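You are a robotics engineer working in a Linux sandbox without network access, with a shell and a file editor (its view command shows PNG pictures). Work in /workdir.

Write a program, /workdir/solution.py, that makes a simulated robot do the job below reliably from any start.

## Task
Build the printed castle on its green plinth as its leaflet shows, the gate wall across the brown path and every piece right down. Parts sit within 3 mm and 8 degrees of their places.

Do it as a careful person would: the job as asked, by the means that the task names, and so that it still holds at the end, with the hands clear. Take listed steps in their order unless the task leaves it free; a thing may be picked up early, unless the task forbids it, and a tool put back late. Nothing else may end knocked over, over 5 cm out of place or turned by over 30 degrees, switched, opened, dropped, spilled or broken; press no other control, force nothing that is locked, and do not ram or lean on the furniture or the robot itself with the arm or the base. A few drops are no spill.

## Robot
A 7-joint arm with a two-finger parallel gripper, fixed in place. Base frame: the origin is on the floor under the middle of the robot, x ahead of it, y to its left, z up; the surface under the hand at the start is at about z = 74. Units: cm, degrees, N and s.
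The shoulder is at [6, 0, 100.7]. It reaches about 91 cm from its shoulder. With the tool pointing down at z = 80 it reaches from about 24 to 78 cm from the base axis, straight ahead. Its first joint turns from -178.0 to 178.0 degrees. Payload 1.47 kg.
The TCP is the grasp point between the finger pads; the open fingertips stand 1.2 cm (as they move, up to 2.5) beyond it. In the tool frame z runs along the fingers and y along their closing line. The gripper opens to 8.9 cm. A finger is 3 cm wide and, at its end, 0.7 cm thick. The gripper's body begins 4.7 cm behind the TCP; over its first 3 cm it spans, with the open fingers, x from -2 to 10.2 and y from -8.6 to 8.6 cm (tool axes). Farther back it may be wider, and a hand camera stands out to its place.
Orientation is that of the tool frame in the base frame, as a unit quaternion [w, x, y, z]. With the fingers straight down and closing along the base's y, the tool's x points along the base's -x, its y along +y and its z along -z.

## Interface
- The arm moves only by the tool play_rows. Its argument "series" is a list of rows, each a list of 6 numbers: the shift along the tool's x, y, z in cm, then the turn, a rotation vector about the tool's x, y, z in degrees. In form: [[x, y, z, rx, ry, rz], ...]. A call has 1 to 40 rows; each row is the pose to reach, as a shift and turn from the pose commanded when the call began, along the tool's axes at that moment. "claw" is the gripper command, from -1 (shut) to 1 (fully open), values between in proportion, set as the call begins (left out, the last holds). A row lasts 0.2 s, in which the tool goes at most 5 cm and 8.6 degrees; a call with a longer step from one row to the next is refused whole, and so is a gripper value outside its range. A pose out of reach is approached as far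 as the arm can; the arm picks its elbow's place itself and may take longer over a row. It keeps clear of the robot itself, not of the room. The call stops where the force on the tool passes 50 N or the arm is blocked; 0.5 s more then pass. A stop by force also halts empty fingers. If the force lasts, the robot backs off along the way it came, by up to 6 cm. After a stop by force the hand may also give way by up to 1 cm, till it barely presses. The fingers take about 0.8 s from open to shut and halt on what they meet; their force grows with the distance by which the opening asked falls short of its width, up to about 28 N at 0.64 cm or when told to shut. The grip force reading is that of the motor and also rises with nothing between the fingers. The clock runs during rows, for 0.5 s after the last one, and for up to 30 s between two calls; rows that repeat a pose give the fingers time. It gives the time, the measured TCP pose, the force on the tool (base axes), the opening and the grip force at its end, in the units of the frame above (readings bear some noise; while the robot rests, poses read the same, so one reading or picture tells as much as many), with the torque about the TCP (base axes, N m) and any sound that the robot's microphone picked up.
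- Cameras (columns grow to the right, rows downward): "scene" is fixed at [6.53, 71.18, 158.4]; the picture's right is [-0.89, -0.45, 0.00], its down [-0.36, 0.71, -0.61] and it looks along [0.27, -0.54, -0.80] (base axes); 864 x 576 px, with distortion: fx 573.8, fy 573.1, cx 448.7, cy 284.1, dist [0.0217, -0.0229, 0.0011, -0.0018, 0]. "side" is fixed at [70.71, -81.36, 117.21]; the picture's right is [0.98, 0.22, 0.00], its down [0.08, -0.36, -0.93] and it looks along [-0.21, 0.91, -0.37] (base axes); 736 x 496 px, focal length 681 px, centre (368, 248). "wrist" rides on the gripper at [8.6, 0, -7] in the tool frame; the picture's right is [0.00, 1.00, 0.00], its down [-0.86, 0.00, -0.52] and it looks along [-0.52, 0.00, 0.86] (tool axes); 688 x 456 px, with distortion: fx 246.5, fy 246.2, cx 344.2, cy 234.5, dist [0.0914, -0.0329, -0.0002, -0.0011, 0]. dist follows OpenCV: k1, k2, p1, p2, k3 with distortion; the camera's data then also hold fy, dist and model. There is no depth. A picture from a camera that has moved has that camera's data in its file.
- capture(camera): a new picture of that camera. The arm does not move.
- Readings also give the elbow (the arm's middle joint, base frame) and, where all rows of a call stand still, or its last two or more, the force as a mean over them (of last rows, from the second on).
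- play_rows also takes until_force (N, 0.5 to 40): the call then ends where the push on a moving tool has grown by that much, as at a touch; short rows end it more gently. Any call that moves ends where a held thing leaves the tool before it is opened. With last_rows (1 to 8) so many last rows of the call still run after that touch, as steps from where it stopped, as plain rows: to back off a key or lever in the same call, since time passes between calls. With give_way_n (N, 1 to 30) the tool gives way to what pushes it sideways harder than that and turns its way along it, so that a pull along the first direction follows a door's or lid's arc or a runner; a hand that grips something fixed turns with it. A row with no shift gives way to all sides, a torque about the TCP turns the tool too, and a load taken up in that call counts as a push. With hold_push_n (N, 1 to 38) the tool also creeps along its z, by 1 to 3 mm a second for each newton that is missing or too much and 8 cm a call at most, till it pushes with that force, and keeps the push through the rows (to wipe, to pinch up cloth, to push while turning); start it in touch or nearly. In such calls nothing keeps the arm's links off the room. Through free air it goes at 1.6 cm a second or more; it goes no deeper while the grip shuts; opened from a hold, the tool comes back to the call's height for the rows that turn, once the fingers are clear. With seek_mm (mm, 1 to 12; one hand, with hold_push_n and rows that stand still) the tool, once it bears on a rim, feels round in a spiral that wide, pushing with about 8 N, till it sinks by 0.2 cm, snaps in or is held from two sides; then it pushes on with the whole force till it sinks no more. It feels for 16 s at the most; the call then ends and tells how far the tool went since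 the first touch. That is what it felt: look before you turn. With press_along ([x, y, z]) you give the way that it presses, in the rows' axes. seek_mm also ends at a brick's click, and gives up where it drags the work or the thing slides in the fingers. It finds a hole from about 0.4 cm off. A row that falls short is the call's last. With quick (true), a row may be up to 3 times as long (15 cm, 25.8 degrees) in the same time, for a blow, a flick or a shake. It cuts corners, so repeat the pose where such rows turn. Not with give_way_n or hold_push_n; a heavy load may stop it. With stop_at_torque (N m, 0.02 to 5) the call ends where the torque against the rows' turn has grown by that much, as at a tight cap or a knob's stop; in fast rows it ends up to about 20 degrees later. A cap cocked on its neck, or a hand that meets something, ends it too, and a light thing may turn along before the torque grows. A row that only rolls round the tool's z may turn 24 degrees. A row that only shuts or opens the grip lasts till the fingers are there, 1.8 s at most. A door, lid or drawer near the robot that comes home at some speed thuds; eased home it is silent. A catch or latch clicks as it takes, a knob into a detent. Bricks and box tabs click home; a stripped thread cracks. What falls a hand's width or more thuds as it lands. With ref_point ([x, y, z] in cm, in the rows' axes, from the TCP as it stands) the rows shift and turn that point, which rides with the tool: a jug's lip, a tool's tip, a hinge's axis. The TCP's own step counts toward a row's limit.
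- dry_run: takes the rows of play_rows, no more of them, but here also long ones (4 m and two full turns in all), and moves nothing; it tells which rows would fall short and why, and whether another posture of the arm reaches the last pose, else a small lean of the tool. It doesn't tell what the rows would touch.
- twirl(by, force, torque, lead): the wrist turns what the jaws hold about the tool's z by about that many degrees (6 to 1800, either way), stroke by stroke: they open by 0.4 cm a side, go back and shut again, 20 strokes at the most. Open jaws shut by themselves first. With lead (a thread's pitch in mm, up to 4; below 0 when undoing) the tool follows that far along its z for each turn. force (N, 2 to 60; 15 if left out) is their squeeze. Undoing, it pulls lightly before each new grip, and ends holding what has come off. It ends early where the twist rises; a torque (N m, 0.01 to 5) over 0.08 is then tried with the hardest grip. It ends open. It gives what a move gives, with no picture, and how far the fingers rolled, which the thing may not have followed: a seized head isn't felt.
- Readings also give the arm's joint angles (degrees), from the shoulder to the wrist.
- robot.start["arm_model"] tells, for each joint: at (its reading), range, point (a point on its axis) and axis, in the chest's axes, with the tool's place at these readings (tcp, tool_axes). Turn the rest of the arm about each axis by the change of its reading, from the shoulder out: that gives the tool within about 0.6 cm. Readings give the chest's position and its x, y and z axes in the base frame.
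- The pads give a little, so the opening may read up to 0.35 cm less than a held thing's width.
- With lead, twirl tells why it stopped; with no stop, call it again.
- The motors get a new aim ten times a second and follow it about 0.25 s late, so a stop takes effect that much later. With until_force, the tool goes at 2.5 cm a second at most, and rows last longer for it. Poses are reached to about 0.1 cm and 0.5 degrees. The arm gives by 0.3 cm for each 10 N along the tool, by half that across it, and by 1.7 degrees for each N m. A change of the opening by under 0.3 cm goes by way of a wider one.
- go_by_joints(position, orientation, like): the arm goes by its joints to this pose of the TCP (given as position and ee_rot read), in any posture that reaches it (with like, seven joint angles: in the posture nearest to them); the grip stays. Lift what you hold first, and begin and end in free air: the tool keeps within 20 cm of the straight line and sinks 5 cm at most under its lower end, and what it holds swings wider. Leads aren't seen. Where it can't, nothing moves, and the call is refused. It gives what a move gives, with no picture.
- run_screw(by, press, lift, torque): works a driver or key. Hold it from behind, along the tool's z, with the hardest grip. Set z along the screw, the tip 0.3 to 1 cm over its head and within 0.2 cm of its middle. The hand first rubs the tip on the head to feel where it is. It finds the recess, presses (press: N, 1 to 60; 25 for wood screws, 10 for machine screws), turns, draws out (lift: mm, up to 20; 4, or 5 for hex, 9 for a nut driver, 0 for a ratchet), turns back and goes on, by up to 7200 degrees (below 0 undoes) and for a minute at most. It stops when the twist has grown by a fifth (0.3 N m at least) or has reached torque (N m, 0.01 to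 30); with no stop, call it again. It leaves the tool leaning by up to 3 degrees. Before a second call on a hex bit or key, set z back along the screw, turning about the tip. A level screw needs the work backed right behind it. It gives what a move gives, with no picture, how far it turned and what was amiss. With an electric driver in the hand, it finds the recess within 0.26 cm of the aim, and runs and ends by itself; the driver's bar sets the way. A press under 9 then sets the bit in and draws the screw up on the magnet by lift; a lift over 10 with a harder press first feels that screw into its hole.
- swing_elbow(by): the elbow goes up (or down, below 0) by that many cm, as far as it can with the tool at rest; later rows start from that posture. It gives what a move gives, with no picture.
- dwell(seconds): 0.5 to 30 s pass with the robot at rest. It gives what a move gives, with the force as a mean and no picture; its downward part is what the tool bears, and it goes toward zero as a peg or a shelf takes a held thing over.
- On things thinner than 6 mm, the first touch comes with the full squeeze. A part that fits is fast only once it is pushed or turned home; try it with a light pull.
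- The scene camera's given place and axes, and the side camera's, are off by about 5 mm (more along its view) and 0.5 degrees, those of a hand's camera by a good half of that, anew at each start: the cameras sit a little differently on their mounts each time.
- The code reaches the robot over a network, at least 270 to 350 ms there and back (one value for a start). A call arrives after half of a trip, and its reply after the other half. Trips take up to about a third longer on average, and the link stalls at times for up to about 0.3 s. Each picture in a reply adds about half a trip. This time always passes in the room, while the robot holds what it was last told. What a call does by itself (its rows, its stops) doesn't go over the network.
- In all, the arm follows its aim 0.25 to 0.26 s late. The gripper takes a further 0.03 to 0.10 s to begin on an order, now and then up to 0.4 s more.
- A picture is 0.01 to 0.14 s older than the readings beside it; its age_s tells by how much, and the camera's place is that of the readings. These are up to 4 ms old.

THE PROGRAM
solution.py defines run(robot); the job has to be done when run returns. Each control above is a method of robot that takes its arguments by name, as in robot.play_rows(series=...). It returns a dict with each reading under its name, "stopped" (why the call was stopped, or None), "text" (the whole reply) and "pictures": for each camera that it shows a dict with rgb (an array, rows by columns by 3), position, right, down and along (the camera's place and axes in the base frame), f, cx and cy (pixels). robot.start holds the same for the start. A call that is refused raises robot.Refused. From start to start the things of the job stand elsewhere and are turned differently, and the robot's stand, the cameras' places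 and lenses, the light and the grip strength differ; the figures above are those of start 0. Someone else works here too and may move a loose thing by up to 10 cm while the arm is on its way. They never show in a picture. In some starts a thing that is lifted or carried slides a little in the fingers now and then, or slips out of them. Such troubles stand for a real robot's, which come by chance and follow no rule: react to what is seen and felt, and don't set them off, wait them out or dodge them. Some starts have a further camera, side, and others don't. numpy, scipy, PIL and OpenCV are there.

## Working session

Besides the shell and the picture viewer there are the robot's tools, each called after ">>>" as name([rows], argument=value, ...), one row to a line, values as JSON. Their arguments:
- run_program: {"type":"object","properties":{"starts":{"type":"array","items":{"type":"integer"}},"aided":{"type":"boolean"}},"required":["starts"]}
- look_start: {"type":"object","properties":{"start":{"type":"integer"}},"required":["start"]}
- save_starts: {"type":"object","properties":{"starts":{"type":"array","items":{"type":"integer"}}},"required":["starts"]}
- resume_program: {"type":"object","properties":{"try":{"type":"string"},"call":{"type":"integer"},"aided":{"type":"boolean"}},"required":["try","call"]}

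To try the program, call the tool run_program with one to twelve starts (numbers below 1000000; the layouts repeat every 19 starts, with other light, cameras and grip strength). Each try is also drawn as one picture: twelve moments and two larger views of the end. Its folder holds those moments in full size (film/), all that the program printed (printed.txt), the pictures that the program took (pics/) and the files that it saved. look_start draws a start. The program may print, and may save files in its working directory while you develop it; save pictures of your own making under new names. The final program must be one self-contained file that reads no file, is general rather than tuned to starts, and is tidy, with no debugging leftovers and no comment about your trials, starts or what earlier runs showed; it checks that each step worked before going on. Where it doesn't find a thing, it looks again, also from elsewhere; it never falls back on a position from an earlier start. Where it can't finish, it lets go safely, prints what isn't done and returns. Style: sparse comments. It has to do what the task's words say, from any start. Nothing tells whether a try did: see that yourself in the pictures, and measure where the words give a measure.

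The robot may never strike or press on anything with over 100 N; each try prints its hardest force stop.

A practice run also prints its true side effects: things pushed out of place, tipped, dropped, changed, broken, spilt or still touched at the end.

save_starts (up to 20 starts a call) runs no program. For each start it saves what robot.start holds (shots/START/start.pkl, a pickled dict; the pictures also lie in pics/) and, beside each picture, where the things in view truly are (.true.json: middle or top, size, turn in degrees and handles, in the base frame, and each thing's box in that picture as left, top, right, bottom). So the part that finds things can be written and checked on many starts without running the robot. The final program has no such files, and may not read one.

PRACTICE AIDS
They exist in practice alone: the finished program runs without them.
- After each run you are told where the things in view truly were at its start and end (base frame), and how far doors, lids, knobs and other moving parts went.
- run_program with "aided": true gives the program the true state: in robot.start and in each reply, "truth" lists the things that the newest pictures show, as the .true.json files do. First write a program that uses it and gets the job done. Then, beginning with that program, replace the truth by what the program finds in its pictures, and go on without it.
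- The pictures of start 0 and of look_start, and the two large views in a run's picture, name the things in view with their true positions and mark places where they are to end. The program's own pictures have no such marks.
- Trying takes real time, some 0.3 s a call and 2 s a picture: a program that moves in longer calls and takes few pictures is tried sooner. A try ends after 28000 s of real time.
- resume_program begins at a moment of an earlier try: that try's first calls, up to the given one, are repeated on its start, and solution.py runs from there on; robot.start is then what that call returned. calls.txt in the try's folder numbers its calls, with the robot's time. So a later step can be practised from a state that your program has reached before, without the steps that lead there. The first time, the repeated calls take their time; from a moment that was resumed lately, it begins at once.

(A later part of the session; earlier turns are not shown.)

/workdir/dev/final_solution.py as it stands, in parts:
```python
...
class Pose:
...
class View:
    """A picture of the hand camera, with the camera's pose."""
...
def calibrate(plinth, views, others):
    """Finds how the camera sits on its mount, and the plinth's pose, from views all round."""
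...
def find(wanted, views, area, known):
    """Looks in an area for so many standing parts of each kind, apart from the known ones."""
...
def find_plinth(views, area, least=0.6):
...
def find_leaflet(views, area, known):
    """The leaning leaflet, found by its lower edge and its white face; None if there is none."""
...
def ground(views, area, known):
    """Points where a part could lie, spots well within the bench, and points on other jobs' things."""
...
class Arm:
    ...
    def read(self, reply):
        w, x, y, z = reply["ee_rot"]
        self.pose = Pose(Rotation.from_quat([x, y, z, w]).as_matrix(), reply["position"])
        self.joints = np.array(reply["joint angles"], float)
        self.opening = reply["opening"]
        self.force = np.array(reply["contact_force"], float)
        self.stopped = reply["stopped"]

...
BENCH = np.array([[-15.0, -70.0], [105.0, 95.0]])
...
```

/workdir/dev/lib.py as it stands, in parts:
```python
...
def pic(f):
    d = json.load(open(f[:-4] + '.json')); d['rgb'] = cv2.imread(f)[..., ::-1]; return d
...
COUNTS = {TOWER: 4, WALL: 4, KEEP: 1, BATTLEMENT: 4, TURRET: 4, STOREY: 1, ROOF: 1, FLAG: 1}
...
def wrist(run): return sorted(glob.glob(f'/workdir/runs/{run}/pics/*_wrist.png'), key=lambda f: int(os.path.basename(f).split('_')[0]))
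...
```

```bash
cd /workdir && cat dev/src/f_plan.py
```

```text
# ---------------------------------------------------------------- planning

TRAVEL_Z = TABLE_Z + 10.0  # clear of any loose part
RISE_Z = TABLE_Z + 14.0    # how high the hand must be able to rise over a grasp
RELEASE = 1.2  # how far the fingers open to let go


@dataclass(eq=False)
class Slot:
    """A place in the castle, in the plinth's frame; the path runs along -y."""
    kind: Kind
    pose: Pose
    gate: bool = False
    part: Part = None

    @property
    def name(self):
        return "gate wall" if self.gate else self.kind.name


def leaflet_steps():
    return ([Slot(TOWER, flat(x, y, 1.6)) for x, y in CORNERS]
            + [Slot(WALL, flat(*at)) for at in ((0, 7.5, 1.6), (-7.5, 0, 1.6, 90), (7.5, 0, 1.6, 90))]
            + [Slot(WALL, flat(0, -7.5, 1.6), gate=True), Slot(KEEP, flat(0, 0, 1.6))]
            + [Slot(BATTLEMENT, flat(x, y, 8.6)) for x, y in CORNERS]
            + [Slot(TURRET, flat(x, y, 10.1)) for x, y in CORNERS]
            + [Slot(STOREY, flat(0, 0, 8.2)), Slot(ROOF, flat(0, 0, 12)), Slot(FLAG, flat(0, 0, 16))])


@dataclass(eq=False)
class Grasp:
    tool: Pose      # in the part's frame, as the hand comes down
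    held: Pose      # the same once the fingers have shut and squared the part up
    width: float
    opening: float
    cost: float
    skew: float = 0.0  # how far askew the part may stay, held by its corners

    def way_in(self, part):
        """The steepest direction from which the fingers pass the part's sides."""
        axis = part.pose.R @ self.held.R[:, 1]
        return unit(UP - axis * axis[2])


@dataclass(eq=False)
class Move:
    """A way to set a part down elsewhere; the poses are those over the origin."""
    grasp: Grasp
    cost: float
    left: int = 0          # moves still needed after it to make the part stand
    released: Pose = Pose()
    settled: Pose = Pose()


def grip_pose(kind, yaw, pitch, tips, shift=0.0):
    R = tool_axes(yaw, pitch)
    pad = np.array([shift, 0, tips - 1.2 * R[2, 2] + 1.5 * abs(R[2, 0])])
    return Pose(R, pad - (finger_reach(kind.width) - 1.2) * R[:, 2])


def grip_yaws(kind):
    if kind in (BATTLEMENT, TURRET):  # gripped on a facet, they don't roll between the pads
        return np.arange(11.25, 360, 22.5)
    return np.arange(0, 360, kind.grip_period or 15)


@functools.cache
def building_grasps(kind):
    """Grasps with which a part can go straight into the castle."""
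    grasps = []
    for yaw, pitch, (gap, cost) in itertools.product(
            grip_yaws(kind), (0, -10, 10, -20, 20), ((2.2, 0), (1.2, 0.4))):
        tool = grip_pose(kind, yaw, pitch, kind.tips)
        grasps.append(Grasp(tool, tool, kind.width, kind.width + gap, cost + abs(pitch) / 8))
    return grasps


@functools.cache
def fetching_moves(kind):
    """Moves, also with leaning, skewed, high and narrow grasps, that bring a standing part nearer."""
    moves = []
    skews = (0, -15, 15, -30, 30) if kind.grip_period else (0,)
    rolls = (0, -15, 15, -30, 30) if kind is WALL else (0,)
    shifts = (0, -3, 3) if kind is WALL else (0,)
    for yaw, pitch, skew, roll, shift, high, narrow in itertools.product(
            grip_yaws(kind), range(-40, 60, 10), skews, rolls, shifts, (0, 1), (0, 1)):
        tips = 0.8 * kind.face[2] - 0.5 if high else kind.tips + abs(roll) / 30
        held = grip_pose(kind, yaw, pitch, tips, shift)
        pivot = Pose(None, [shift, -np.sign(roll) * kind.width / 2, 0])
        tool = pivot * Pose(rot_z(skew) @ rot([roll, 0, 0])) * pivot.inv() * held
        opening = min(kind.width + (0.85 if narrow else 1.8) + abs(skew) / 14 + abs(roll) / 6, FULL_OPENING)
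        cost = abs(pitch) / 25 + abs(skew) / 12 + abs(roll) / 10 + abs(shift) / 3 + high + 1.5 * narrow
        moves.append(Move(Grasp(tool, held, kind.width, opening, cost, abs(skew) * (kind is not WALL)), cost))
    return moves


def pinches(kind, up):
    """Ways to close on a part: axes with y across it, its width, and points midway between the pads."""
    half, low, high = kind.face
    shares = np.indices((11, 11)).reshape(2, -1) / 10
    face = np.c_[half * (2 * shares[0] - 1), 0 * shares[0], low + (high - low) * shares[1]]
    spins = np.arange(0, 360, kind.grip_period) if half else heading(up) + np.arange(0, 360, 30)
    ways = [(rot_z(spin), kind.width, face @ rot_z(spin).T) for spin in spins]
    if kind is WALL:
        face = np.c_[9 * shares[0] - 4.5, 1.4 * shares[1] - 0.7, 0 * shares[0] + 2.6]
        ways += [(rot([side, 0, 0]), 5.2, face) for side in (90, -90)]
    return [way for way in ways if abs(way[0][:, 1] @ up) < 0.72]


def fingerings(kind, R, width, face):
    """Grasps with the tool's axes R that cover enough of a face."""
    middle = face.mean(0)
    x, _, z = ((face - middle) @ R).T
    for dx, dz in itertools.product(np.arange(-6, 7) * min(0.8, 0.3 + np.ptp(x) / 10),
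                                    np.arange(z.min() + 0.35, z.max() + 2, 0.25 + np.ptp(z) / 25)):
        margin = np.minimum(np.minimum(1.5 - abs(x - dx), dz - z), 3.4 - (dz - z))
        if margin.max() > 0.33:
            lever = np.hypot(x[margin > 0].mean(), z[margin > 0].mean())
            spread = np.hypot(x[margin > 0].std(), z[margin > 0].std())
            tool = Pose(R, middle + R @ [dx, 0, dz - finger_reach(width)])
            cost = 8 * max(0, 1 - margin.max()) ** 2 + lever * (0.15 + 0.25 / (spread + 0.2))
            yield Grasp(tool, tool, width, width + 1.8, cost)


def landings(kind, grasp, targets):
    """Moves that turn a gripped part about the closing line till a target direction points up."""
    boxes = hand_boxes(grasp.width + RELEASE, grasp.width)

    def lying(pitch):
        part = Part(kind, Pose(tool_axes(0, pitch) @ grasp.held.R.T))
        return part.pose.shifted(-np.r_[part.middle[:2], part.levels[0]])

    for left, target in targets:
        x, _, z = target @ grasp.held.R
        level = np.degrees(np.arctan2(x, -z))
        leans = np.linspace(0, kind.lean, 1 + int(kind.lean / 7)) if left == 0 else [0]
        for lean in leans:
            pitch = level - np.sign(level) * lean
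            if -56 < pitch < 71 and lean <= abs(level):
                released = lying(pitch)
                tool = released * grasp.held
                drop = max(0, 0.15 - lowest(tool, boxes))
                if drop <= 0.9 * (kind is FLAG) and lowest(tool, boxes[8:]) > 0.8:
                    cost = abs(pitch / 45) ** 3 + 3 * (lean / (kind.lean + 1)) ** 2 + 3 * drop
                    yield Move(grasp, grasp.cost + cost + 8 * left, left, released.raised(drop), lying(level))


@functools.cache
def righting_moves(kind, up):
    """Moves that bring a fallen part nearer to standing; up is the vertical in its own frame."""
    up, moves = unit(np.array(up)), []
    lie = Part(kind, Pose(swing(up, UP)))
    for axes, width, face in pinches(kind, up):
        side, across = axes[:, 0], axes[:, 1]
        down = unit(across * (across @ up) - up)
        targets = [(2, -down)] + [(0, UP)] * int(abs(across[2]) < 0.5)
        targets += [(1, side), (1, -side)] * (kind not in (BATTLEMENT, ROOF))
        boxes = hand_boxes(width + 1.8, width)
        for pitch in range(-50, 66, 8):
            R = np.c_[np.cross(across, down), across, down] @ rot([0, pitch, 0])
            for grasp in fingerings(kind, R, width, face):
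                tool = lie.pose * grasp.tool
                if lowest(tool, boxes) > lie.levels[0] + 0.13:
                    grasp.cost += abs(pitch / 45) ** 3 + 4 * abs(across @ up)
                    moves += landings(kind, grasp, targets)
    return moves


def moves_for(part):
    if part.standing:
        return fetching_moves(part.kind)
    return righting_moves(part.kind, tuple(np.round(part.pose.R[2], 2)))


def box_gap(tool, boxes, points):
    """The least distance of points from boxes that ride with the tool."""
    local = tool.local(points)
    local = local[((local > boxes[:, 0].min(0) - 3) & (local < boxes[:, 1].max(0) + 3)).all(1), None]
    if not len(local):
        return 3.0
    outside = np.maximum(boxes[:, 0] - local, local - boxes[:, 1]).clip(0)
    return min(3.0, float(np.sqrt((outside ** 2).sum(2).min())))


def lowest(tool, boxes):
    up = tool.R[2]
    return tool.t[2] + np.minimum(boxes[:, 0] * up, boxes[:, 1] * up).sum(1).min()


def skins(parts):
    return np.vstack([part.skin for part in parts] + [np.zeros((0, 3))])


def crowding(gap, least):
    return np.inf if gap < least else 3 * max(0.0, 1.2 - gap) + 0.1 * (3 - gap)


def cheapest(items, *stages):
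    """Yields (cost, *item), cheap ones first; each stage adds a cost and runs only when needed."""
    heap = [(cost + 0.3 * len(stages), n, 0, item) for n, (cost, item) in enumerate(items)]
    heapq.heapify(heap)
    while heap:
        cost, n, stage, item = heapq.heappop(heap)
        if stage == len(stages):
            yield cost, *item
        else:
            cost += stages[stage](*item) - 0.3
            if cost < np.inf:
                heapq.heappush(heap, (cost, n, stage + 1, item))


class Planner:
    """Chooses grasps and ways that the arm reaches and that touch nothing."""

    def __init__(self, kin):
        self.kin = kin
        self.tall = np.zeros((0, 3))
        self.clutter = np.zeros((0, 3))
        self.peaks = []     # the tops of what stands higher than a loose part
        self.failures = []  # tool poses at which a grasp went wrong

    def reaches(self, tool, seed=None):
        if np.linalg.norm(tool.t - 24 * tool.R[:, 2] - self.kin.shoulder) > 78:
            return None
        q = self.kin.solve(tool, seed)
        if q is not None and len(self.tall):
            joints = self.kin.forward(q)[1]
            forearm = np.linspace(joints[3], joints[5], 8)
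            if np.linalg.norm(forearm[:, None] - self.tall, axis=2).min() < 8:
                return None
        return q

    def strain(self, tool, top):
        """What it costs the arm to work at a pose and to rise from it to the height top."""
        q = self.reaches(tool)
        if q is None or self.reaches(tool.at_height(max(top, tool.t[2] + 3)), q) is None:
            return np.inf
        return (q[6] / 170) ** 4 + abs(q[6]) / 400 + max(0, 45 - q[3]) / 8 + max(0, q[3] - 160) / 8

    def pick_cost(self, part, grasp, points):
        tool = part.pose * grasp.tool
        boxes = hand_boxes(grasp.opening, grasp.width)
        if lowest(tool, boxes) < TABLE_Z + 0.1 or lowest(tool, boxes[[4, 9, 11, 12, 13]]) < TABLE_Z + 0.8:
            return np.inf
        cost = 0
        for height in (0, 2, 4.5) if not part.standing else (0,):
            cost = max(cost, crowding(box_gap(tool.shifted(grasp.way_in(part) * height), boxes, points),
                                      0.3 if part.standing else 0.15))
            if cost == np.inf:
                return cost
        if box_gap(tool, hand_boxes(grasp.opening), part.skin) < 0.3:
            return np.inf
        cost += 2 * max(0, 0.8 - box_gap(tool, boxes, self.clutter))
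        cost += 3 * sum(np.linalg.norm(tool.t - failure.t) < 2.5 and angle_of(tool.R @ failure.R.T) < 20
                        for failure in self.failures)
        return cost + self.strain(tool, RISE_Z)

    def place_cost(self, tool, width, points):
        boxes = hand_boxes(min(width + RELEASE, FULL_OPENING), width)
        cost = crowding(box_gap(tool, boxes, points), 0.1)
        return cost if cost == np.inf else cost + self.strain(tool, max(tool.t[2] + 8, TABLE_Z + 16))

    def polar(self, tool):
        yaw, pitch = tool_angles(tool.R)
        azimuth = self.kin.azimuth(tool.t)
        radius = np.linalg.norm((tool.t - self.kin.shoulder)[:2])
        return np.r_[azimuth, radius, tool.t[2], wrap(yaw - azimuth), pitch,
                     rotvec(tool_axes(yaw, pitch).T @ tool.R)]

    def from_polar(self, azimuth, radius, z, yaw, pitch, *rest):
        return Pose(tool_axes(azimuth + yaw, pitch) @ rot(rest or (0, 0, 0)),
                    self.kin.shoulder * [1, 1, 0] + along(azimuth, radius) + UP * z)

    def lifted(self, tool, boxes):
        """The pose raised, if need be, over the loose parts and the castle."""
        floor = max([TRAVEL_Z] + [np.interp(np.linalg.norm((tool.t - peak)[:2]), (21, 31),
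                                            (peak[2] + 2.5, TRAVEL_Z)) for peak in self.peaks])
        return tool.raised(max(0, floor - lowest(tool, boxes)))

    def climb(self, tool, boxes):
        """Poses straight up till all is cleared; where the arm would be stretched, the tool leans back."""
        axis = along(self.kin.azimuth(tool.t) - 90)
        for lean in range(0, 31, 6) if self.polar(tool)[1] > 55 else ():
            top = self.lifted(Pose(rot(axis * lean) @ tool.R, tool.t), boxes)
            if self.reaches(top) is not None:
                return [tool.at_height(np.clip(RISE_Z, tool.t[2], top.t[2]))] * bool(lean) + [top]
        return [self.lifted(tool, boxes)]

    def route(self, start, goal, boxes):
        """Poses from start to goal, round the robot and over everything; None if there is no way."""
        a, b = self.polar(start), self.polar(goal)
        length = np.linalg.norm([np.radians(b[0] - a[0]) * max(a[1], b[1]), *(b - a)[1:3]])
        turn = np.linalg.norm([b[0] + b[3] - a[0] - a[3], *(b - a)[4:]])
        for pull, rise in ((0, 0), (0.3, 0), (0.6, 0), (1, 0), (1, 8), (1, 16)):
            count = int(max(length / 3.8, turn / 7.2, 9 * bool(pull))) + 1
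            poses, q = [], None
            for share in np.arange(1, count) / count:
                point, bow = a + (b - a) * share, min(1, 3 * share, 3 - 3 * share)
                point[[1, 4]] += pull * bow * ((46, 0) - point[[1, 4]])
                pose = self.lifted(self.from_polar(*point), boxes).raised(rise * bow)
                q = self.reaches(pose, q)
                if q is None or box_gap(pose, boxes, self.tall) < 0.3 + 1.7 * bow:
                    break
                poses.append(pose)
            else:
                return poses + [goal]
        return None

    def lookout(self, point, turn, distance, steep=0):
        """A pose from which the hand camera looks at a point, or None."""
        boxes = hand_boxes(FULL_OPENING)
        pitches = sorted((0, 15, -15, 30, -30, 45), key=lambda pitch: abs(pitch - steep))
        for pitch, further in itertools.product(pitches, (0, 6)):
            R = tool_axes(self.kin.azimuth(point) + turn, pitch)
            tool = self.lifted(Pose(R, point - R @ HAND_CAMERA(UP * (distance + further))), boxes)
            if self.strain(tool, 0) < 2 and box_gap(tool, boxes, self.tall) > 2.5:
                return tool
        return None
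```

```bash
cd /workdir && cat dev/src/g_scene.py
```

```text
# ---------------------------------------------------------------- looking

BENCH = np.array([[-15.0, -70.0], [105.0, 95.0]])
SURVEY_Z = 106.0
PARKING_Z = 108.0
CARRY_STEP = 2.2  # cm a row with a part in the hand


class Scene:
    """What is where on the bench, kept up to date by the hand camera."""

    def __init__(self, robot):
        self.robot = robot
        self.arm = Arm(robot)
        self.planner = Planner(self.arm.kin)
        self.mount = Pose()
        self.slots = leaflet_steps()
        self.plinth = None
        self.fixed = []
        self.loose = []
        self.bench = self.spots = np.zeros((0, 3))
        self.held = None
        self.in_hand = None  # the held part's pose in the tool frame

    @property
    def castle(self):
        return [part for part in (self.plinth, *(slot.part for slot in self.slots)) if part]

    @property
    def things(self):
        return self.castle + self.loose + self.fixed

    def others(self, part):
        return [thing for thing in (*self.things, self.held) if thing and thing is not part]

    def missing(self):
        counts = collections.Counter(slot.kind for slot in self.slots if not slot.part)
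        return counts - collections.Counter(part.kind for part in (*self.loose, self.held) if part)

    def look(self):
        picture = self.robot.capture(camera="wrist")["pictures"]["wrist"]
        view = View(picture, self.arm.opening, self.mount)
        self.arm.pose = view.tool
        if self.held:
            self.held.pose = view.tool * self.in_hand
        trace("look", view.tool)
        return view

    def load(self):
        """The hand and what it holds, as boxes in the tool frame."""
        if not self.held:
            return hand_boxes(FULL_OPENING, 2.0)
        corners = self.in_hand(self.held.kind.shape.corners)
        return np.concatenate([hand_boxes(self.arm.opening), [[corners.min(0), corners.max(0)]]])

    def note_peaks(self):
        groups = [self.castle] * bool(self.plinth) + [[part] for part in self.loose]
        peaks = [np.r_[group[0].middle[:2], max(part.levels[1] for part in group)] for group in groups]
        self.planner.peaks = [peak for peak in peaks if peak[2] > TRAVEL_Z - 2.1]

    def travel(self, goal, opening=None):
        """Goes straight up, over everything, and straight down to the goal."""
        arm, planner, boxes = self.arm, self.planner, self.load()
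        self.note_peaks()
        rise, (*fall, over) = planner.climb(arm.pose, boxes), planner.climb(goal, boxes)
        route = planner.route(rise[-1], over, boxes)
        if route is None:
            raise Trouble("there is no free way")
        if rise[-1].t[2] > arm.pose.t[2] + 0.5:
            route = [arm.pose.raised(0.5), *rise, rise[-1]] + route
        if self.held:
            why = arm.move(*route, over, step=CARRY_STEP)
        elif len(route) > 3:
            why = arm.move(*route[:3], settle=0) or arm.move(*route[3:], over, opening=opening)
        else:
            why = arm.move(*route, over, opening=opening)
        if not why and (fall or over.t[2] > goal.t[2] + 0.1):
            why = arm.move(*fall, goal, step=2.5)
        if why:
            raise Trouble(f"the arm stopped on its way ({why})")
        if abs(arm.joints[2]) > 30 and goal.t[2] > TRAVEL_Z:
            arm.read(self.robot.swing_elbow(by=15))
            trace("swing", arm.reply)

    def parking(self, turn=0, radius=42):
        return self.planner.from_polar(self.arm.kin.azimuth(self.arm.pose.t) + turn, radius, PARKING_Z, 0, 0)

    def straighten(self):
        """From high over the bench, takes up the posture with the elbow up."""
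        if not any(self.arm.jump(self.parking(turn, radius)) for turn in (0, 20, -20) for radius in (42, 50)):
            raise Trouble("the arm can't take up its working posture")

    def views_from(self, poses):
        views = []
        for pose in poses:
            if pose is not None:
                try:
                    self.travel(pose, FULL_OPENING)
                    views.append(self.look())
                except Trouble as trouble:
                    trace("skipped", trouble)
        return views

    def sweep(self, first, last, offset=0.0):
        """Pictures of the bench between two azimuths, near and far."""
        at = self.planner.from_polar
        return self.views_from(
            [at(azimuth + offset, 39, SURVEY_Z, 0, 10) for azimuth in np.arange(first, last + 1, 25)]
            + [at(azimuth + offset, 60, SURVEY_Z, 0, 31) for azimuth in np.arange(last - 5, first, -17.5)])

    def look_round(self, point, turns=(-110, 0, 110), distance=25, top=False):
        self.note_peaks()
        turns = sorted(turns, reverse=bool(self.planner.polar(self.arm.pose)[3] > 0))
        poses = [self.planner.lookout(point, turn, distance) for turn in turns]
        poses[len(turns) // 2:0] = [self.planner.lookout(point, 0, distance, 30)] * top
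        return self.views_from(poses)

    def note(self, part, views):
        """Takes a part that has been found into the stock."""
        if part.kind is WALL:
            part.door = door_warmth(part, nearest_views(part, views, 12), self.things)
        if part.kind is TURRET and part.pose.tilt < 5:
            face_windows(part, nearest_views(part, views, 8))
        if part.kind is FLAG and part.pose.tilt < 5:
            face_pennant(part, nearest_views(part, views, 8))
        trace("found", part.kind.name, part.pose, part.door)
        for slot in self.slots:
            if slot.kind is part.kind and not slot.part and fits(part, self.plinth.pose * slot.pose):
                slot.part = part
                return
        self.loose.append(part)

    def take_stock(self, views):
        for part in find(self.missing(), views, BENCH, self.things):
            self.note(part, views)

    def survey(self):
        self.plinth, self.loose, self.fixed, self.slots = None, [], [], leaflet_steps()
        self.arm.move(self.arm.pose.at_height(max(self.arm.pose.t[2], PARKING_Z)))
        self.straighten()
        views = self.sweep(-50, 100)
        self.plinth = find_plinth(views, BENCH)
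        if not self.plinth:
            views += self.sweep(-100, 150, 10)
            self.plinth = find_plinth(views, BENCH)
        if not self.plinth:
            raise Trouble("the plinth isn't to be seen")
        self.mount, _ = calibrate(self.plinth, views, [])
        self.fixed = [part for part in [find_leaflet(views, BENCH, [self.plinth])] if part]
        self.planner.tall = skins(self.fixed)
        self.take_stock(views)
        views += self.look_round(self.plinth.pose.t)
        self.mount, edges = calibrate(self.plinth, views[-3:] + nearest_views(self.plinth, views[:-3], 8), self.things)
        trace("mount", self.mount.t, rotvec(self.mount.R), edges, self.plinth.pose)
        turn = path_side(self.plinth, nearest_views(self.plinth, views, 8), self.things)
        if edges < 0.55 or turn is None:
            raise Trouble("the plinth and its path can't be made out")
        self.plinth.pose = self.plinth.pose * Pose(rot_z(turn))
        for view in views:
            view.camera = view.reading * self.mount
        self.take_stock(views)
        self.bench, self.spots, self.planner.clutter = ground(views, BENCH, self.things)

    def confirm(self, part, views, span=0.5):
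        """Measures a loose part anew; False if it isn't there."""
        probe = Part(part.kind, part.pose)
        edges = locate(probe, views, self.others(part), span)
        trace("confirm", part.kind.name, edges, probe.pose.t - part.pose.t, wrap(probe.pose.yaw - part.pose.yaw))
        if edges < (0.5 if part.standing else 0.42):
            return False
        round_one = part.kind is TURRET and part.standing
        part.pose = Pose(part.pose.R, probe.pose.t) if round_one else probe.pose
        return True

    def stays(self, part, views):
        """Whether the views show a part at its pose; None if they hardly show that place."""
        probe = Part(part.kind, part.pose)
        _, edges, points = fit([probe], views, self.others(part), (0.3, 0.3, 0.3, 2, 2, 4),
                               Pose(part.pose.R, part.middle), (3,) + FINE)
        trace("stays", part.kind.name, edges, points, probe.pose.t - part.pose.t, rotvec(probe.pose.R @ part.pose.R.T))
        return None if points < 50 else bool(edges > 0.42 and fits(probe, part.pose))

    def measure_castle(self, views, support=None):
        """Follows small shifts of the castle; False if it isn't where it was."""
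        castle, start = self.castle, self.plinth.pose
        others = [thing for thing in self.others(None) if thing not in castle]
        motion, edges, _ = fit(castle, views, others, (0.5, 0.5, 0, 0, 0, 3), start, emphasis={support: 4})
        _, plinth_edges, points = fit([self.plinth], views, castle + others, (0,) * 6, reaches=(2.5,))
        trace("castle", self.plinth.pose, edges, plinth_edges, points)
        if max(edges, plinth_edges) < 0.42:
            self.shift_castle(motion.inv())
            return False
        return True

    def shift_castle(self, motion):
        for part in self.castle:
            part.pose = motion * part.pose

    def follow_castle(self, views):
        """Measures the castle, and looks for it nearby if it has been moved."""
        if self.measure_castle(views):
            return
        old = self.plinth.pose
        found = find_plinth(views, old.t[:2] + np.array([[-25], [25]]), 0.35)
        if found:
            turn = path_side(found, views, [])
            yaw = old.yaw + wrap(found.pose.yaw - old.yaw, 90) if turn is None else found.pose.yaw + turn
            self.shift_castle(flat(*found.pose.t, yaw) * old.inv())
        if not self.measure_castle(views):
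            raise Trouble("the plinth isn't where it was")

    def review(self, views):
        """Forgets the parts that the views show to be gone from their places."""
        def close(part):
            return [view for view in nearest_views(part, views, 6)
                    if np.linalg.norm(view.camera.t - part.middle) < 42]

        if len(close(self.plinth)) > 1:
            self.follow_castle(close(self.plinth))
            carried = []
            for slot in reversed(self.slots):
                if slot.part:
                    loaded = any(np.allclose(slot.pose.t[:2], top.pose.t[:2]) for top in carried)
                    if loaded or self.stays(slot.part, close(slot.part)) is not False:
                        carried.append(slot)
                    else:
                        trace("NOTE gone", slot.name, slot.part.pose)
                        slot.part = None
            slot = next((slot for slot in self.slots if not slot.part), None)
            if slot and self.missing()[slot.kind]:
                part = Part(slot.kind, self.plinth.pose * slot.pose)
                if self.stays(part, close(part)):  # it has dropped onto its seat
                    self.note(part, views)
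        self.loose = [part for part in self.loose
                      if len(close(part)) < 2 or self.stays(part, close(part)) is not False]
        for part in self.loose:
            if part.kind is TURRET and part.standing and len(close(part)) > 2:
                face_windows(part, close(part))

    def recover(self, kind, views, area):
        """Finds a missing part, however it lies, by the colours of a kind; False if there is none."""
        for point in itertools.islice(likely_places(kind, views, area, self.things, self.bench), 5):
            kinds = [other for other in self.missing() if other.resembles(kind)]
            edges, part = identify(kinds, point, views, self.things)
            if 0.3 < edges < 0.62:
                views += self.look_round(part.middle, (-70, 70), 20, top=True)
                edges, part = identify(kinds, point, views, self.things)
            if edges > 0.5:
                settle(part)
                self.note(part, views)
                return True
        return False

    def search(self, views, area):
        for kind in self.missing():
            while self.missing()[kind] and self.recover(kind, views, area):
                pass

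    def look_over(self, point):
        """Checks all things round a point, and looks further and further for those that are gone."""
        views = self.look_round(point, top=True)
        self.review(views)
        self.search(views, point[:2] + np.array([[-22], [22]]))
        if self.missing():
            views += self.look_round(self.plinth.pose.t, (-150, -55, 55, 150), top=True)
            self.review(views)
            points = np.array([point[:2], self.plinth.pose.t[:2]])
            self.search(views, np.array([points.min(0) - 24, points.max(0) + 24]))
        for first, last in ((-50, 100), (-100, 150)):
            if self.missing():
                views += self.sweep(first, last, 8)
                self.take_stock(views)
                self.search(views, BENCH)

    def sight_held(self, view):
        """The held part's pose in the tool frame; None if it isn't seen.

        One view hardly tells a turn between the pads from a shift, so a turn must fit much better.
        """
        kind, start = self.held.kind, self.held.pose
        pads = view.tool * Pose(rot([90, 0, 0]), UP * (finger_reach(self.arm.opening) - 1.2))
        sliding = (0.005, 0.005, 0.5, 0, 0, 0 if kind is TURRET else 0.3)
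        turning = (0.5, 0.5, 0.1, 1, 0 if kind is TURRET else 3, 5)
        swung = Part(kind, start)
        scan(swung, [view], self.castle, 1.2, 16, pads)
        results = []
        for doubt, starts, freedom, frame in (
                (0, [start], sliding, None),
                (0.03, [start.raised(dz) for dz in np.arange(-1.5, 0.8, 0.25)], sliding, None),
                (0.2, [start, swung.pose], turning, pads)):
            probe = Part(kind, start)
            edges = best_fit(probe, starts, [view], self.castle, freedom, frame)
            results.append((edges - doubt, edges, probe.pose))
        _, edges, pose = max(results, key=lambda result: result[0])
        trace("held", kind.name, [r[0] for r in results], pose.t - start.t, rotvec(pose.R @ start.R.T), "SLID" * int(np.linalg.norm(pose.t - start.t) > 0.2 or pose is results[2][2]))
        return view.tool.inv() * pose if edges > 0.42 else None

    def measure_held(self, view):
        """Follows the held part if it has slid in the fingers; False if it can't be made out."""
        seen = self.sight_held(view)
        if seen:
            self.in_hand = seen
            self.held.pose = view.tool * seen
        return seen is not None
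```

```bash
cd /workdir && cat dev/src/h_build.py; cat dev/trace.py; cat dev/final.py; cat dev/mk.sh
```

```text
# ---------------------------------------------------------------- building

# Where a part that doesn't go down is tried next, in the plinth's frame.
NUDGES = [(0, 0), (0, 0), (0.2, 0), (-0.1, 0.17), (-0.1, -0.17), (-0.28, 0), (0.14, 0.24), (0.14, -0.24)]


class Builder(Scene):
    def __init__(self, robot):
        super().__init__(robot)
        self.doubts = []   # points round which things may not be as they were
        self.checked = []  # parts known not to get hemmed in

    def points_near(self, point, apart=None, things=None):
        points = skins(thing for thing in things or self.things if thing is not apart)
        return points[np.linalg.norm(points - point, axis=1) < 36]

    def seating(self, slot, held, points):
        """The cheapest of a part's equal poses in its slot, as (cost, pose in the plinth's frame)."""
        places = [slot.pose * Pose(rot_z(angle)) for angle in np.arange(0, 360, slot.kind.period)]
        return min(((self.planner.place_cost(self.plinth.pose * place * held, slot.kind.width, points), place)
                    for place in places), key=lambda option: option[0])

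    def direct_grasp(self, slot, parts, apart=None):
        """The best part and grasp with which to fill a slot at one go, or None."""
        near = {part: self.points_near(part.middle, apart or part) for part in parts}
        at_seat = {part: self.points_near(self.plinth.pose(slot.pose.t), apart or part) for part in parts}
        items = [(grasp.cost + np.linalg.norm(part.middle - self.plinth.middle) / 8, (part, grasp))
                 for part in parts for grasp in building_grasps(slot.kind)]
        return next(cheapest(items, lambda part, grasp: self.planner.pick_cost(part, grasp, near[part]),
                             lambda part, grasp: self.seating(slot, grasp.held, at_seat[part])[0]), None)

    def choices(self, slot):
        parts = sorted((part for part in self.loose if part.kind is slot.kind), key=lambda part: part.door)
        if slot.kind is WALL and any(other.gate and not other.part for other in self.slots):
            return parts[-1:] if slot.gate else parts[:-1]
        return parts

    def pick(self, part, grasp):
        arm, name = self.arm, part.kind.name
        tool, way = part.pose * grasp.tool, grasp.way_in(part)
        clear = way * (part.levels[1] + 2.5 - lowest(tool, hand_boxes(grasp.opening, grasp.width)))
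        self.planner.failures.append(tool)
        self.travel(tool.shifted(clear), grasp.opening)
        self.doubts.append(part.middle)
        if not self.confirm(part, [self.look()]):
            self.loose.remove(part)
            raise Trouble(f"the {name} wasn't where it had been")
        tool = part.pose * grasp.tool
        if np.linalg.norm((tool.t + clear - arm.pose.t)[:2]) > 0.3:
            arm.move(tool.shifted(clear))
        if arm.move(tool, until_force=5):
            arm.move(arm.pose.shifted(clear))
            raise Trouble(f"the fingers didn't get round the {name}")
        self.confirm(part, [self.look()])
        trace("miss", (part.pose * grasp.tool).local(arm.pose.t))
        before = arm.pose.inv() * part.pose
        arm.grip(0.0)
        if not -0.6 < arm.opening - grasp.width < 0.4 + grasp.width * np.radians(grasp.skew):
            arm.grip(grasp.opening)
            arm.move(arm.pose.shifted(clear))
            raise Trouble(f"the fingers didn't get hold of the {name}")
        self.planner.failures.pop()
        self.loose.remove(part)
        self.held, arm.holding = part, arm.opening
        self.in_hand = grasp.held.inv().shifted((before.t - grasp.tool.inv().t) * [1, 0, 1])
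        view = self.look()
        if grasp.skew:
            scan(part, [view], [], 0.3, grasp.skew)
        frame = Pose(rot_z(tool_angles(view.tool.R)[0]), part.middle)
        spin = 0 if part.kind is TURRET else 3
        motion, edges, _ = fit([part], [view], self.things, (0.2, 0.05, 0.02, 0.3, 0.3, spin), frame, (3, 3) + FINE)
        trace("gripped", edges, (view.tool.inv() * part.pose).t - self.in_hand.t, rotvec(motion.R))
        if edges > 0.5:
            self.in_hand = view.tool.inv() * part.pose
        self.doubts.pop()

    def release(self):
        self.held, self.arm.holding = None, 0.0
        self.arm.grip(min(self.arm.opening + RELEASE, FULL_OPENING))

    def lower(self, goal):
        """Lowers the held part till it bears, pushing harder if it halts early; True if it went right down."""
        arm = self.arm
        for force in (4, 8, 12):
            if not arm.glide(goal.raised(-0.1 - 0.03 * force), until_force=force) and arm.force[2] < 2.5:
                arm.glide(goal.raised(-1.2), step=0.15, until_force=force)
            trace("push", force, arm.pose.t - goal.t, arm.force)
            if arm.pose.t[2] < goal.t[2] + 0.15:
                break
        return arm.pose.t[2] < goal.t[2] + 0.35

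    def seat(self, slot):
        arm, part, kind = self.arm, self.held, slot.kind
        _, place = self.seating(slot, self.in_hand.inv(), self.points_near(self.plinth.pose(slot.pose.t)))
        support = max((other for other in self.castle
                       if np.linalg.norm((other.pose.t - self.plinth.pose(place.t))[:2]) < 1),
                      key=lambda other: other.levels[1], default=None)

        def goal():
            return self.plinth.pose * place * self.in_hand.inv()

        def lined_up(views):
            if not (self.measure_held(views[-1]) and self.measure_castle(views, support)):
                raise Trouble(f"the {slot.name} can't be lined up with its seat")
            error = (self.plinth.pose * place).inv() * part.pose
            trace("error", error.t, rotvec(error.R))
            return np.hypot(*error.t[:2]) < 0.08 and angle_of(error.R) < 1.0

        self.note_peaks()
        self.travel(self.planner.lifted(goal().raised(kind.depth + 2.5), self.load()))
        self.doubts.append(self.plinth.pose.t)
        above = self.look()
        lined_up([above])
        for nudge in NUDGES:
            for _ in range(4):
                arm.glide(goal().raised(kind.depth + 0.4))
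                if lined_up([above, self.look()]):
                    break
            shift = self.plinth.pose.R[:, :2] @ nudge
            if any(nudge):
                arm.glide(arm.pose.shifted(shift))
            if self.lower(goal().shifted(shift)):
                break
            trace("NOTE stuck", slot.name, nudge)
            arm.glide(arm.pose.at_height(goal().t[2] + kind.depth + 0.4), step=0.6)
        else:
            raise Trouble(f"the {slot.name} doesn't go down")
        trace("seated", slot.name, self.plinth.pose.local((arm.pose * self.in_hand).t) - place.t, arm.force @ self.plinth.pose.R)
        part.pose, slot.part = self.plinth.pose * place, part
        self.release()
        arm.move(arm.pose.raised(0.5), arm.pose.raised(kind.depth + 4))
        if self.stays(part, [self.look()]):
            self.doubts.pop()
        else:
            trace("NOTE doubt", slot.name)

    def set_downs(self, part, move):
        """Places (as turns about the vertical and shifts) with room for a move, best first."""
        planner = self.planner
        points = skins(thing for thing in self.things if thing is not part)
        room = cKDTree(points[:, :2]).query(self.spots[:, :2])[0] - part.kind.shape.radius
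        radius = np.linalg.norm((self.spots - planner.kin.shoulder)[:, :2], axis=1)
        costs = abs(radius - 50) / 6 - np.minimum(room, 7) + np.linalg.norm(self.spots - part.pose.t, axis=1) / 30
        costs[room < 1] = np.inf
        items = []
        while len(items) < 200 and costs.min() < np.inf:
            spot = self.spots[costs.argmin()]
            items += [(costs.min(), (flat(*spot, yaw),)) for yaw in range(0, 360, 20)]
            costs[np.linalg.norm(self.spots - spot, axis=1) < 5] = np.inf
        tool = move.released * move.grasp.held
        return cheapest(items, lambda place: planner.place_cost(place * tool, move.grasp.width, points))

    def put_down(self, pose, settled):
        arm, part = self.arm, self.held
        self.travel((pose * self.in_hand.inv()).raised(2))
        self.measure_held(self.look())
        arm.move((pose * self.in_hand.inv()).raised(0.6))
        if not arm.move((pose * self.in_hand.inv()).raised(-1.2), until_force=2.5):
            self.spots = self.spots[np.linalg.norm((self.spots - pose.t)[:, :2], axis=1) > 8]
            raise Trouble(f"the {part.kind.name} didn't come down on the bench")
        part.pose = settled
        self.loose.append(part)
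        self.doubts.append(part.middle)
        self.release()

    def options(self, parts, things=None, apart=None):
        """Moves for which the hand can grip one of the parts, best first."""
        near = {part: self.points_near(part.middle, apart or part, things) for part in parts}
        pick_cost = functools.cache(lambda part, grasp: self.planner.pick_cost(part, grasp, near[part]))
        return cheapest([(move.cost, (part, move)) for part in parts for move in moves_for(part)],
                        lambda part, move: pick_cost(part, move.grasp))

    def leads_on(self, part, move, place):
        """Whether the next step could be taken with a part after a move."""
        then = Part(part.kind, place * move.settled)
        if move.left == 0:
            slot = next(slot for slot in self.slots if slot.kind is part.kind and not slot.part)
            return self.direct_grasp(slot, [then], part)
        return any(later.left < move.left
                   for _, _, later in itertools.islice(self.options([then], apart=part), 1))

    def shift(self, parts):
        """Sets one of the parts down where, and how, it is better to work with; False if it can't."""
        tried, fallback = collections.Counter(), None
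        for _, part, move in itertools.islice(self.options(parts), 3000):
            sort = part, move.left, round(tool_angles((move.released * move.grasp.held).R)[1] / 15)
            tried[sort] += 1
            if tried[sort] <= 2:
                for _, place in itertools.islice(self.set_downs(part, move), 12):
                    if self.leads_on(part, move, place):
                        return self.carry_out(part, move, place)
                    fallback = fallback or (part, move, place)
            if len(tried) > 8:
                break
        return bool(fallback) and self.carry_out(*fallback)

    def carry_out(self, part, move, place):
        trace("NOTE move", part.kind.name, part.pose, move.left, move.cost, tool_angles((part.pose * move.grasp.tool).R), tool_angles((place * move.released * move.grasp.held).R), place * move.released)
        standing = part.standing
        self.pick(part, move.grasp)
        self.put_down(place * move.released, place * move.settled)
        if standing:
            self.doubts.pop()
        return True

    def set_aside(self):
        """Puts the held part on a free spot of the bench."""
        part = Part(self.held.kind, self.arm.pose * self.in_hand)
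        part.pose = Pose(swing(part.pose.R[:, 2], UP) @ part.pose.R if part.pose.tilt < 35 else part.pose.R)
        rest = part.pose.shifted(-np.r_[part.middle[:2], part.levels[0]])
        grasp = Grasp(self.in_hand.inv(), self.in_hand.inv(), self.arm.opening, self.arm.opening, 0)
        for _, place in self.set_downs(self.held, Move(grasp, 0, 0, rest, rest)):
            return self.put_down(place * rest, place * rest)
        raise Trouble("there is no room on the bench")

    def hemmed_in(self, part):
        """Whether the growing castle would put a loose part out of reach."""
        if np.linalg.norm(part.middle - self.plinth.middle) > 32:
            return False
        index = max(n for n, slot in enumerate(self.slots) if slot.kind is part.kind)
        coming = [Part(slot.kind, self.plinth.pose * slot.pose) for slot in self.slots[:index]]
        now, later = (next(self.options([part], [self.plinth, *self.fixed, *more]), [np.inf])[0]
                      for more in (self.castle, coming))
        return later > max(now + 2, 4.5)

    def make_way(self):
        """Moves a loose part that would get hemmed in; False if there is none."""
        for part in [part for part in self.loose if part not in self.checked]:
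            moved = self.hemmed_in(part) and self.shift([part])
            self.checked.append(part)
            if moved:
                return True
        return False

    def free(self, parts):
        """Moves one of the parts or, failing that, a neighbour that is in the way."""
        if self.shift(parts):
            return
        for other in sorted(self.loose, key=lambda other: np.linalg.norm(other.middle - parts[0].middle))[:4]:
            rest = [thing for thing in self.things if thing is not other]
            if other not in parts and any(self.options(parts, rest)) and self.shift([other]):
                return
        raise Trouble(f"the {parts[0].kind.name} can't be gripped")

    def fill(self, slot):
        plan = self.direct_grasp(slot, self.choices(slot))
        if not plan:
            return self.free(self.choices(slot))
        cost, part, grasp = plan
        trace("STEP", slot.name, cost, part.pose, tool_angles(grasp.held.R), grasp.opening)
        self.pick(part, grasp)
        self.seat(slot)

    def step(self):
        """Does what comes next; True once the castle stands and has been looked over."""
        slot = next((slot for slot in self.slots if not slot.part), None)
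        if not len(self.bench):
            self.survey()
        elif self.held:
            self.set_aside()
        elif abs(self.arm.joints[2]) > 60:
            self.travel(self.parking())
            self.straighten()
        elif self.doubts or self.missing():
            point = self.doubts[-1] if self.doubts else self.plinth.pose.t
            self.doubts = [other for other in self.doubts if np.linalg.norm((other - point)[:2]) > 12]
            self.look_over(np.r_[point[:2], TABLE_Z + 2])
            if self.missing():
                raise Trouble(f"the {next(iter(self.missing())).name} isn't to be seen")
        elif fallen := [part for part in self.loose if not part.standing]:
            self.free(fallen)
        elif slot:
            if not self.make_way():
                self.fill(slot)
        else:
            self.look_over(self.plinth.pose.t)
            return all(slot.part for slot in self.slots)
        return False

    def build(self):
        most, idle = 0, 0
        while idle < 30:
            dump(self)
            try:
                if self.step():
                    return
            except Slip:
                trace("TROUBLE slip", self.held.kind.name, self.arm.pose * self.in_hand)
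                print(f"The {self.held.kind.name} has slipped out of the fingers.")
                self.doubts.append(self.arm.pose.t)
                self.held = None
            except Trouble as trouble:
                trace("TROUBLE", trouble)
                print(f"Setback: {trouble}.")
                idle += 3
            placed = len(self.castle)
            most, idle = max(most, placed), 0 if placed > most else idle + 1

    def withdraw(self):
        """Sets down what the hand holds and takes the hand away."""
        if self.held:
            with contextlib.suppress(Trouble):
                self.set_aside()
        if self.held:
            with contextlib.suppress(Trouble):
                self.arm.move(self.arm.pose.at_height(TABLE_Z + 2), until_force=2.5)
            self.release()
        try:
            self.travel(self.parking())
        except Trouble:
            self.arm.move(self.arm.pose.at_height(PARKING_Z))


def run(robot):
    builder = Builder(robot)
    restore(builder)
    try:
        builder.build()
    finally:
        builder.withdraw()
    left = [slot.name for slot in builder.slots if not slot.part]
    print("Not in place: " + ", ".join(left) + "." if left else "The castle stands.")
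import pickle as _pickle, time as _time
_T0 = _time.time()
def _fmt(a):
    if isinstance(a, dict) and "ee_rot" in a:
        extra = [l for l in a["text"].split("\n") if not l.startswith(("time", "position", "ee_rot", "contact_force", "torque", "opening", "gripper_force", "joint", "elbow", "chest"))]
        return "t=%.1f F=%s op=%.2f g=%.0f q=%s stop=%s %s" % (a["time"], a["contact_force"], a["opening"], a["gripper_force"], np.round(a["joint angles"]).astype(int).tolist(), a["stopped"], extra or "")
    if isinstance(a, Pose):
        return "<%.2f %.2f %.2f yaw %.1f tilt %.1f>" % (*a.t, a.yaw, a.tilt)
    if isinstance(a, np.ndarray):
        return str(np.round(a.astype(float), 2).tolist())
    if isinstance(a, (float, np.floating)):
        return "%.2f" % a
    if isinstance(a, (list, tuple)):
        return "[" + " ".join(_fmt(x) for x in a) + "]"
    return str(a)
_LOG = []
def trace(*args):
    if args[0] == "pickle":
        _pickle.dump(args[2], open(args[1] + ".pkl", "wb"))
        return
    with open("trace.txt", "a") as f:
        print("%4.0f" % (_time.time() - _T0), *[_fmt(a) for a in args], file=f)



_STATE = None
_KN = {k.name: k for k in (PLINTH, TOWER, WALL, KEEP, BATTLEMENT, TURRET, STOREY, ROOF, FLAG, LEAFLET)}
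def _enc(p):
    return p and (p.kind.name, p.pose.R.tolist(), p.pose.t.tolist(), float(p.door))
def _dec(e):
    return e and Part(_KN[e[0]], Pose(np.array(e[1]), e[2]), e[3])
def dump(b):
    state = dict(time=b.arm.reply["time"], mount=(b.mount.R.tolist(), b.mount.t.tolist()), plinth=_enc(b.plinth), fixed=[_enc(p) for p in b.fixed],
                 loose=[_enc(p) for p in b.loose], slots=[_enc(s.part) for s in b.slots], spots=b.spots.round(1).tolist(), bench=b.bench[::9].round(1).tolist(),
                 doubts=[np.array(d).tolist() for d in b.doubts], clutter=b.planner.clutter.round(1).tolist(), start={k: b.robot.start[k] for k in ("arm_model", "chest axes", "chest position")})
    _pickle.dump(state, open("state_%04d.pkl" % state["time"], "wb"))
    trace("dump", "%04d" % state["time"])
def restore(b):
    s = _STATE
    if s:
        b.mount = Pose(np.array(s["mount"][0]), s["mount"][1]); b.plinth = _dec(s["plinth"]); b.fixed = [_dec(e) for e in s["fixed"]]
        b.loose = [_dec(e) for e in s["loose"]]; b.spots = np.array(s["spots"]); b.planner.clutter = np.array(s["clutter"]).reshape(-1, 3)
        for slot, e in zip(b.slots, s["slots"]): slot.part = _dec(e)
        b.bench = np.array(s.get('bench', []))
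        b.doubts = [np.array(d) for d in s.get('doubts', [])]
        b.planner.tall = skins(b.fixed)
import glob, re, ast, sys
s = ''.join(open(f).read() for f in sorted(glob.glob('/workdir/dev/src/[a-y]_*.py')))
def sub(a, b):
    global s
    assert s.count(a) == 1, (s.count(a), a)
    s = s.replace(a, b)
sub('''                try:
                    self.travel(pose, FULL_OPENING)
                    views.append(self.look())
                except Trouble as trouble:
                    trace("skipped", trouble)
''', '''                with contextlib.suppress(Trouble):
                    self.travel(pose, FULL_OPENING)
                    views.append(self.look())
''')
sub('''        else:
            trace("NOTE doubt", slot.name)
''', '')
s = re.sub(r'(?m)^ *(trace\(.*|dump\(self\)|restore\(builder\))\n', '', s)
sub('''except self.robot.Refused as why:
            return False''', '''except self.robot.Refused:
            return False''')
sub('motion, edges, _ = fit([part], [view], self.things, (0.2', '_, edges, _ = fit([part], [view], self.things, (0.2')
sub('_, plinth_edges, points = fit(', '_, plinth_edges, _ = fit(')
sub('cost, part, grasp = plan', '_, part, grasp = plan')
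sub('for score, part in sorted(guesses, key=lambda item: -item[0])', 'for _, part in sorted(guesses, key=lambda item: -item[0])')
sub('        self.reply = reply\n', '')
sub('        self.stopped = reply["stopped"]\n', '        self.stopped = reply["stopped"]\n')
s = s.rstrip() + '\n'
assert not re.search(r'trace|dump\(|restore\(|open\(|pickle', s)
open('/workdir/dev/final_solution.py', 'w').write(s)
tree = ast.parse(s)
loads = [n.id for n in ast.walk(tree) if isinstance(n, ast.Name) and isinstance(n.ctx, ast.Load)]
attrs = [n.attr for n in ast.walk(tree) if isinstance(n, ast.Attribute) and isinstance(n.ctx, ast.Load)]
for f in ast.walk(tree):
    if isinstance(f, (ast.FunctionDef, ast.Module)):
        inner = [n.id for n in ast.walk(f) if isinstance(n, ast.Name) and isinstance(n.ctx, ast.Load)]
        names = {n.id for n in ast.walk(f) if isinstance(n, ast.Name) and isinstance(n.ctx, ast.Store)}
        if isinstance(f, ast.FunctionDef):
            names |= {a.arg for a in f.args.args} - {'self'}
            if f.name not in loads + attrs and not f.name.startswith('__'): print('unused function', f.name)
        for n in names - set(inner) - {'_'} - set(attrs if isinstance(f, ast.Module) else []): print('unused', getattr(f, 'name', 'module'), n)
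    if isinstance(f, (ast.Import, ast.ImportFrom)):
        for a in f.names:
            if (a.asname or a.name) not in loads: print('unused import', a.name)
for n in {n.attr for n in ast.walk(tree) if isinstance(n, ast.Attribute) and isinstance(n.ctx, ast.Store)} - set(attrs): print('unused attr', n)
print(len(s.split('\n')), 'lines; long:', [i + 1 for i, l in enumerate(s.split('\n')) if len(l) > 115])
#!/bin/bash
cd /workdir
cat dev/src/[a-y]_*.py dev/trace.py $1 > solution.py
python3 -m py_compile solution.py && wc -l solution.py
```

```bash
cd /workdir && for d in runs/*/; do if [ ! -f $d/calls.txt ]; then echo "$d: $(tail -1 $d/trace.txt 2>/dev/null | cut -c1-150)"; fi; done; ls runs/030_start400 | grep -v state_; ls -la --time-style=full-iso runs/030_start4*/trace.txt; ps aux | head -20
```

```text
runs/003_start0/: 
runs/013_start101/:   86 look <48.44 -42.48 106.08 yaw -45.3 tilt 148.9>
runs/013_start15/:  109 candidate leaflet <70.00 33.34 74.00 yaw -44.1 tilt 0.0> 0.23 0.90 0 0.88
runs/013_start17/:  908 candidate leaflet <74.00 30.33 74.00 yaw -43.6 tilt 0.0> 0.21 0.94 0 0.88
runs/013_start28/:  984 candidate battlement <28.15 -19.74 74.00 yaw 35.1 tilt 0.0> 0.36 0.23 0 0.29
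runs/014_start192/:  136 candidate battlement <27.05 93.02 74.00 yaw 10.3 tilt 0.0> 0.42 0.10 0 0.62
runs/030_start403/:  988 candidate wall <70.20 6.51 74.00 yaw 134.4 tilt 0.0> 0.99 0.83 0 0.93
runs/030_start405/:  138 candidate turret <38.50 22.80 74.00 yaw 10.9 tilt 0.0> 1.10 0.95 0 0.73
runs/030_start410/:  168 mount [0.03, -0.06, -0.23] [0.15, 0.39, 0.49] 0.77 <50.22 30.73 74.00 yaw 48.6 tilt 0.0>
runs/030_start411/:  100 candidate leaflet <76.63 37.19 74.00 yaw -47.8 tilt 0.0> 0.18 0.93 0 0.91
calls.txt
film
film.png
pics
printed.txt
solution.py
trace.txt
-rw-r--r-- 1 agent agent 99738 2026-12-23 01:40:23.193130788 +0000 runs/030_start400/trace.txt
-rw-r--r-- 1 agent agent 93690 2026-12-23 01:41:40.237133604 +0000 runs/030_start401/trace.txt
-rw-r--r-- 1 agent agent 83195 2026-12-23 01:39:36.153129069 +0000 runs/030_start402/trace.txt
-rw-r--r-- 1 agent agent  7679 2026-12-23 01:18:51.348036778 +0000 runs/030_start403/trace.txt
-rw-r--r-- 1 agent agent 88842 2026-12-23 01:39:44.361129369 +0000 runs/030_start404/trace.txt
-rw-r--r-- 1 agent agent  7137 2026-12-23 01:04:05.997051213 +0000 runs/030_start405/trace.txt
-rw-r--r-- 1 agent agent 96742 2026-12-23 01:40:43.957131547 +0000 runs/030_start406/trace.txt
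-rw-r--r-- 1 agent agent 83436 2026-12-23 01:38:14.413126081 +0000 runs/030_start407/trace.txt
-rw-r--r-- 1 agent agent 82814 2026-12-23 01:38:55.289127575 +0000 runs/030_start408/trace.txt
-rw-r--r-- 1 agent agent 95077 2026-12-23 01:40:07.045130198 +0000 runs/030_start409/trace.txt
-rw-r--r-- 1 agent agent 10704 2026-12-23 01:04:06.073051216 +0000 runs/030_start410/trace.txt
-rw-r--r-- 1 agent agent  6993 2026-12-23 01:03:28.957049859 +0000 runs/030_start411/trace.txt
USER       PID %CPU %MEM    VSZ   RSS TTY      STAT START   TIME COMMAND
root         1  0.6  0.3  66840 14504 ?        S<Ll Dec22   4:41 /process_api --firecracker-init --addr 0.0.0.0:2024 --max-ws-buffer-size 32768 --block-local-connections --log-vsock-port 5002 --control-vsock-port 5001 --listen-vsock-port 2024 --tcp-readiness-only --auth-required
root         2  0.0  0.0      0     0 ?        S    Dec22   0:00 [kthreadd]
root         3  0.0  0.0      0     0 ?        S    Dec22   0:00 [pool_workqueue_release]
root         4  0.0  0.0      0     0 ?        I<   Dec22   0:00 [kworker/R-rcu_gp]
root         5  0.0  0.0      0     0 ?        I<   Dec22   0:00 [kworker/R-sync_wq]
root         6  0.0  0.0      0     0 ?        I<   Dec22   0:00 [kworker/R-kvfree_rcu_reclaim]
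root         7  0.0  0.0      0     0 ?        I<   Dec22   0:00 [kworker/R-slub_flushwq]
root         8  0.0  0.0      0     0 ?        I<   Dec22   0:00 [kworker/R-netns]
root        10  0.0  0.0      0     0 ?        I<   Dec22   0:00 [kworker/0:0H-kblockd]
root        13  0.0  0.0      0     0 ?        I<   Dec22   0:00 [kworker/R-mm_percpu_wq]
root        14  0.0  0.0      0     0 ?        S    Dec22   0:01 [ksoftirqd/0]
root        15  0.0  0.0      0     0 ?        I    Dec22   0:14 [rcu_preempt]
root        16  0.0  0.0      0     0 ?        S    Dec22   0:00 [rcu_exp_par_gp_kthread_worker/0]
root        17  0.0  0.0      0     0 ?        S    Dec22   0:00 [rcu_exp_gp_kthread_worker]
root        18  0.0  0.0      0     0 ?        S    Dec22   0:00 [migration/0]
root        19  0.0  0.0      0     0 ?        I<   Dec22   0:00 [kworker/R-vmap_drain]
root        20  0.0  0.0      0     0 ?        I<   Dec22   0:00 [kworker/R-vmap_drain_helpers]
root        21  0.0  0.0      0     0 ?        S    Dec22   0:00 [cpuhp/0]
root        22  0.0  0.0      0     0 ?        S    Dec22   0:00 [cpuhp/1]
```

```bash
cd /workdir && cat > /tmp/mem.py <<'E'
exec(open('/workdir/dev/lib.py').read())
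import resource
def rss(m): print(m, resource.getrusage(resource.RUSAGE_SELF).ru_maxrss//1024, 'MB', round(time.process_time(),1), round(time.time()-T0,1))
T0=time.time()
rss('start')
run='030_start410'
fs=wrist(run)[1:]
views=[View(pic(f),8.87,Pose()) for f in fs[:-3]]
print(len(views)); rss('views')
pl=find_plinth(views,BENCH); rss('plinth')
m,_=calibrate(pl,views,[]); rss('cal')
lf=find_leaflet(views,BENCH,[pl]); rss('leaf')
f=find(COUNTS,views,BENCH,[pl,lf]); rss('find'); print(len(f))
views+=[View(pic(f),8.87,m) for f in fs[-3:]]
g=ground(views,BENCH,[pl,lf]+f); rss('ground')
E
python3 /tmp/mem.py
```

```text
start 82 MB 0.5 0.0
16
views 201 MB 0.7 0.2
plinth 349 MB 1.6 1.0
cal 349 MB 2.1 1.5
leaf 349 MB 3.7 3.0
find 376 MB 15.5 13.4
20
ground 417 MB 15.7 13.6
```

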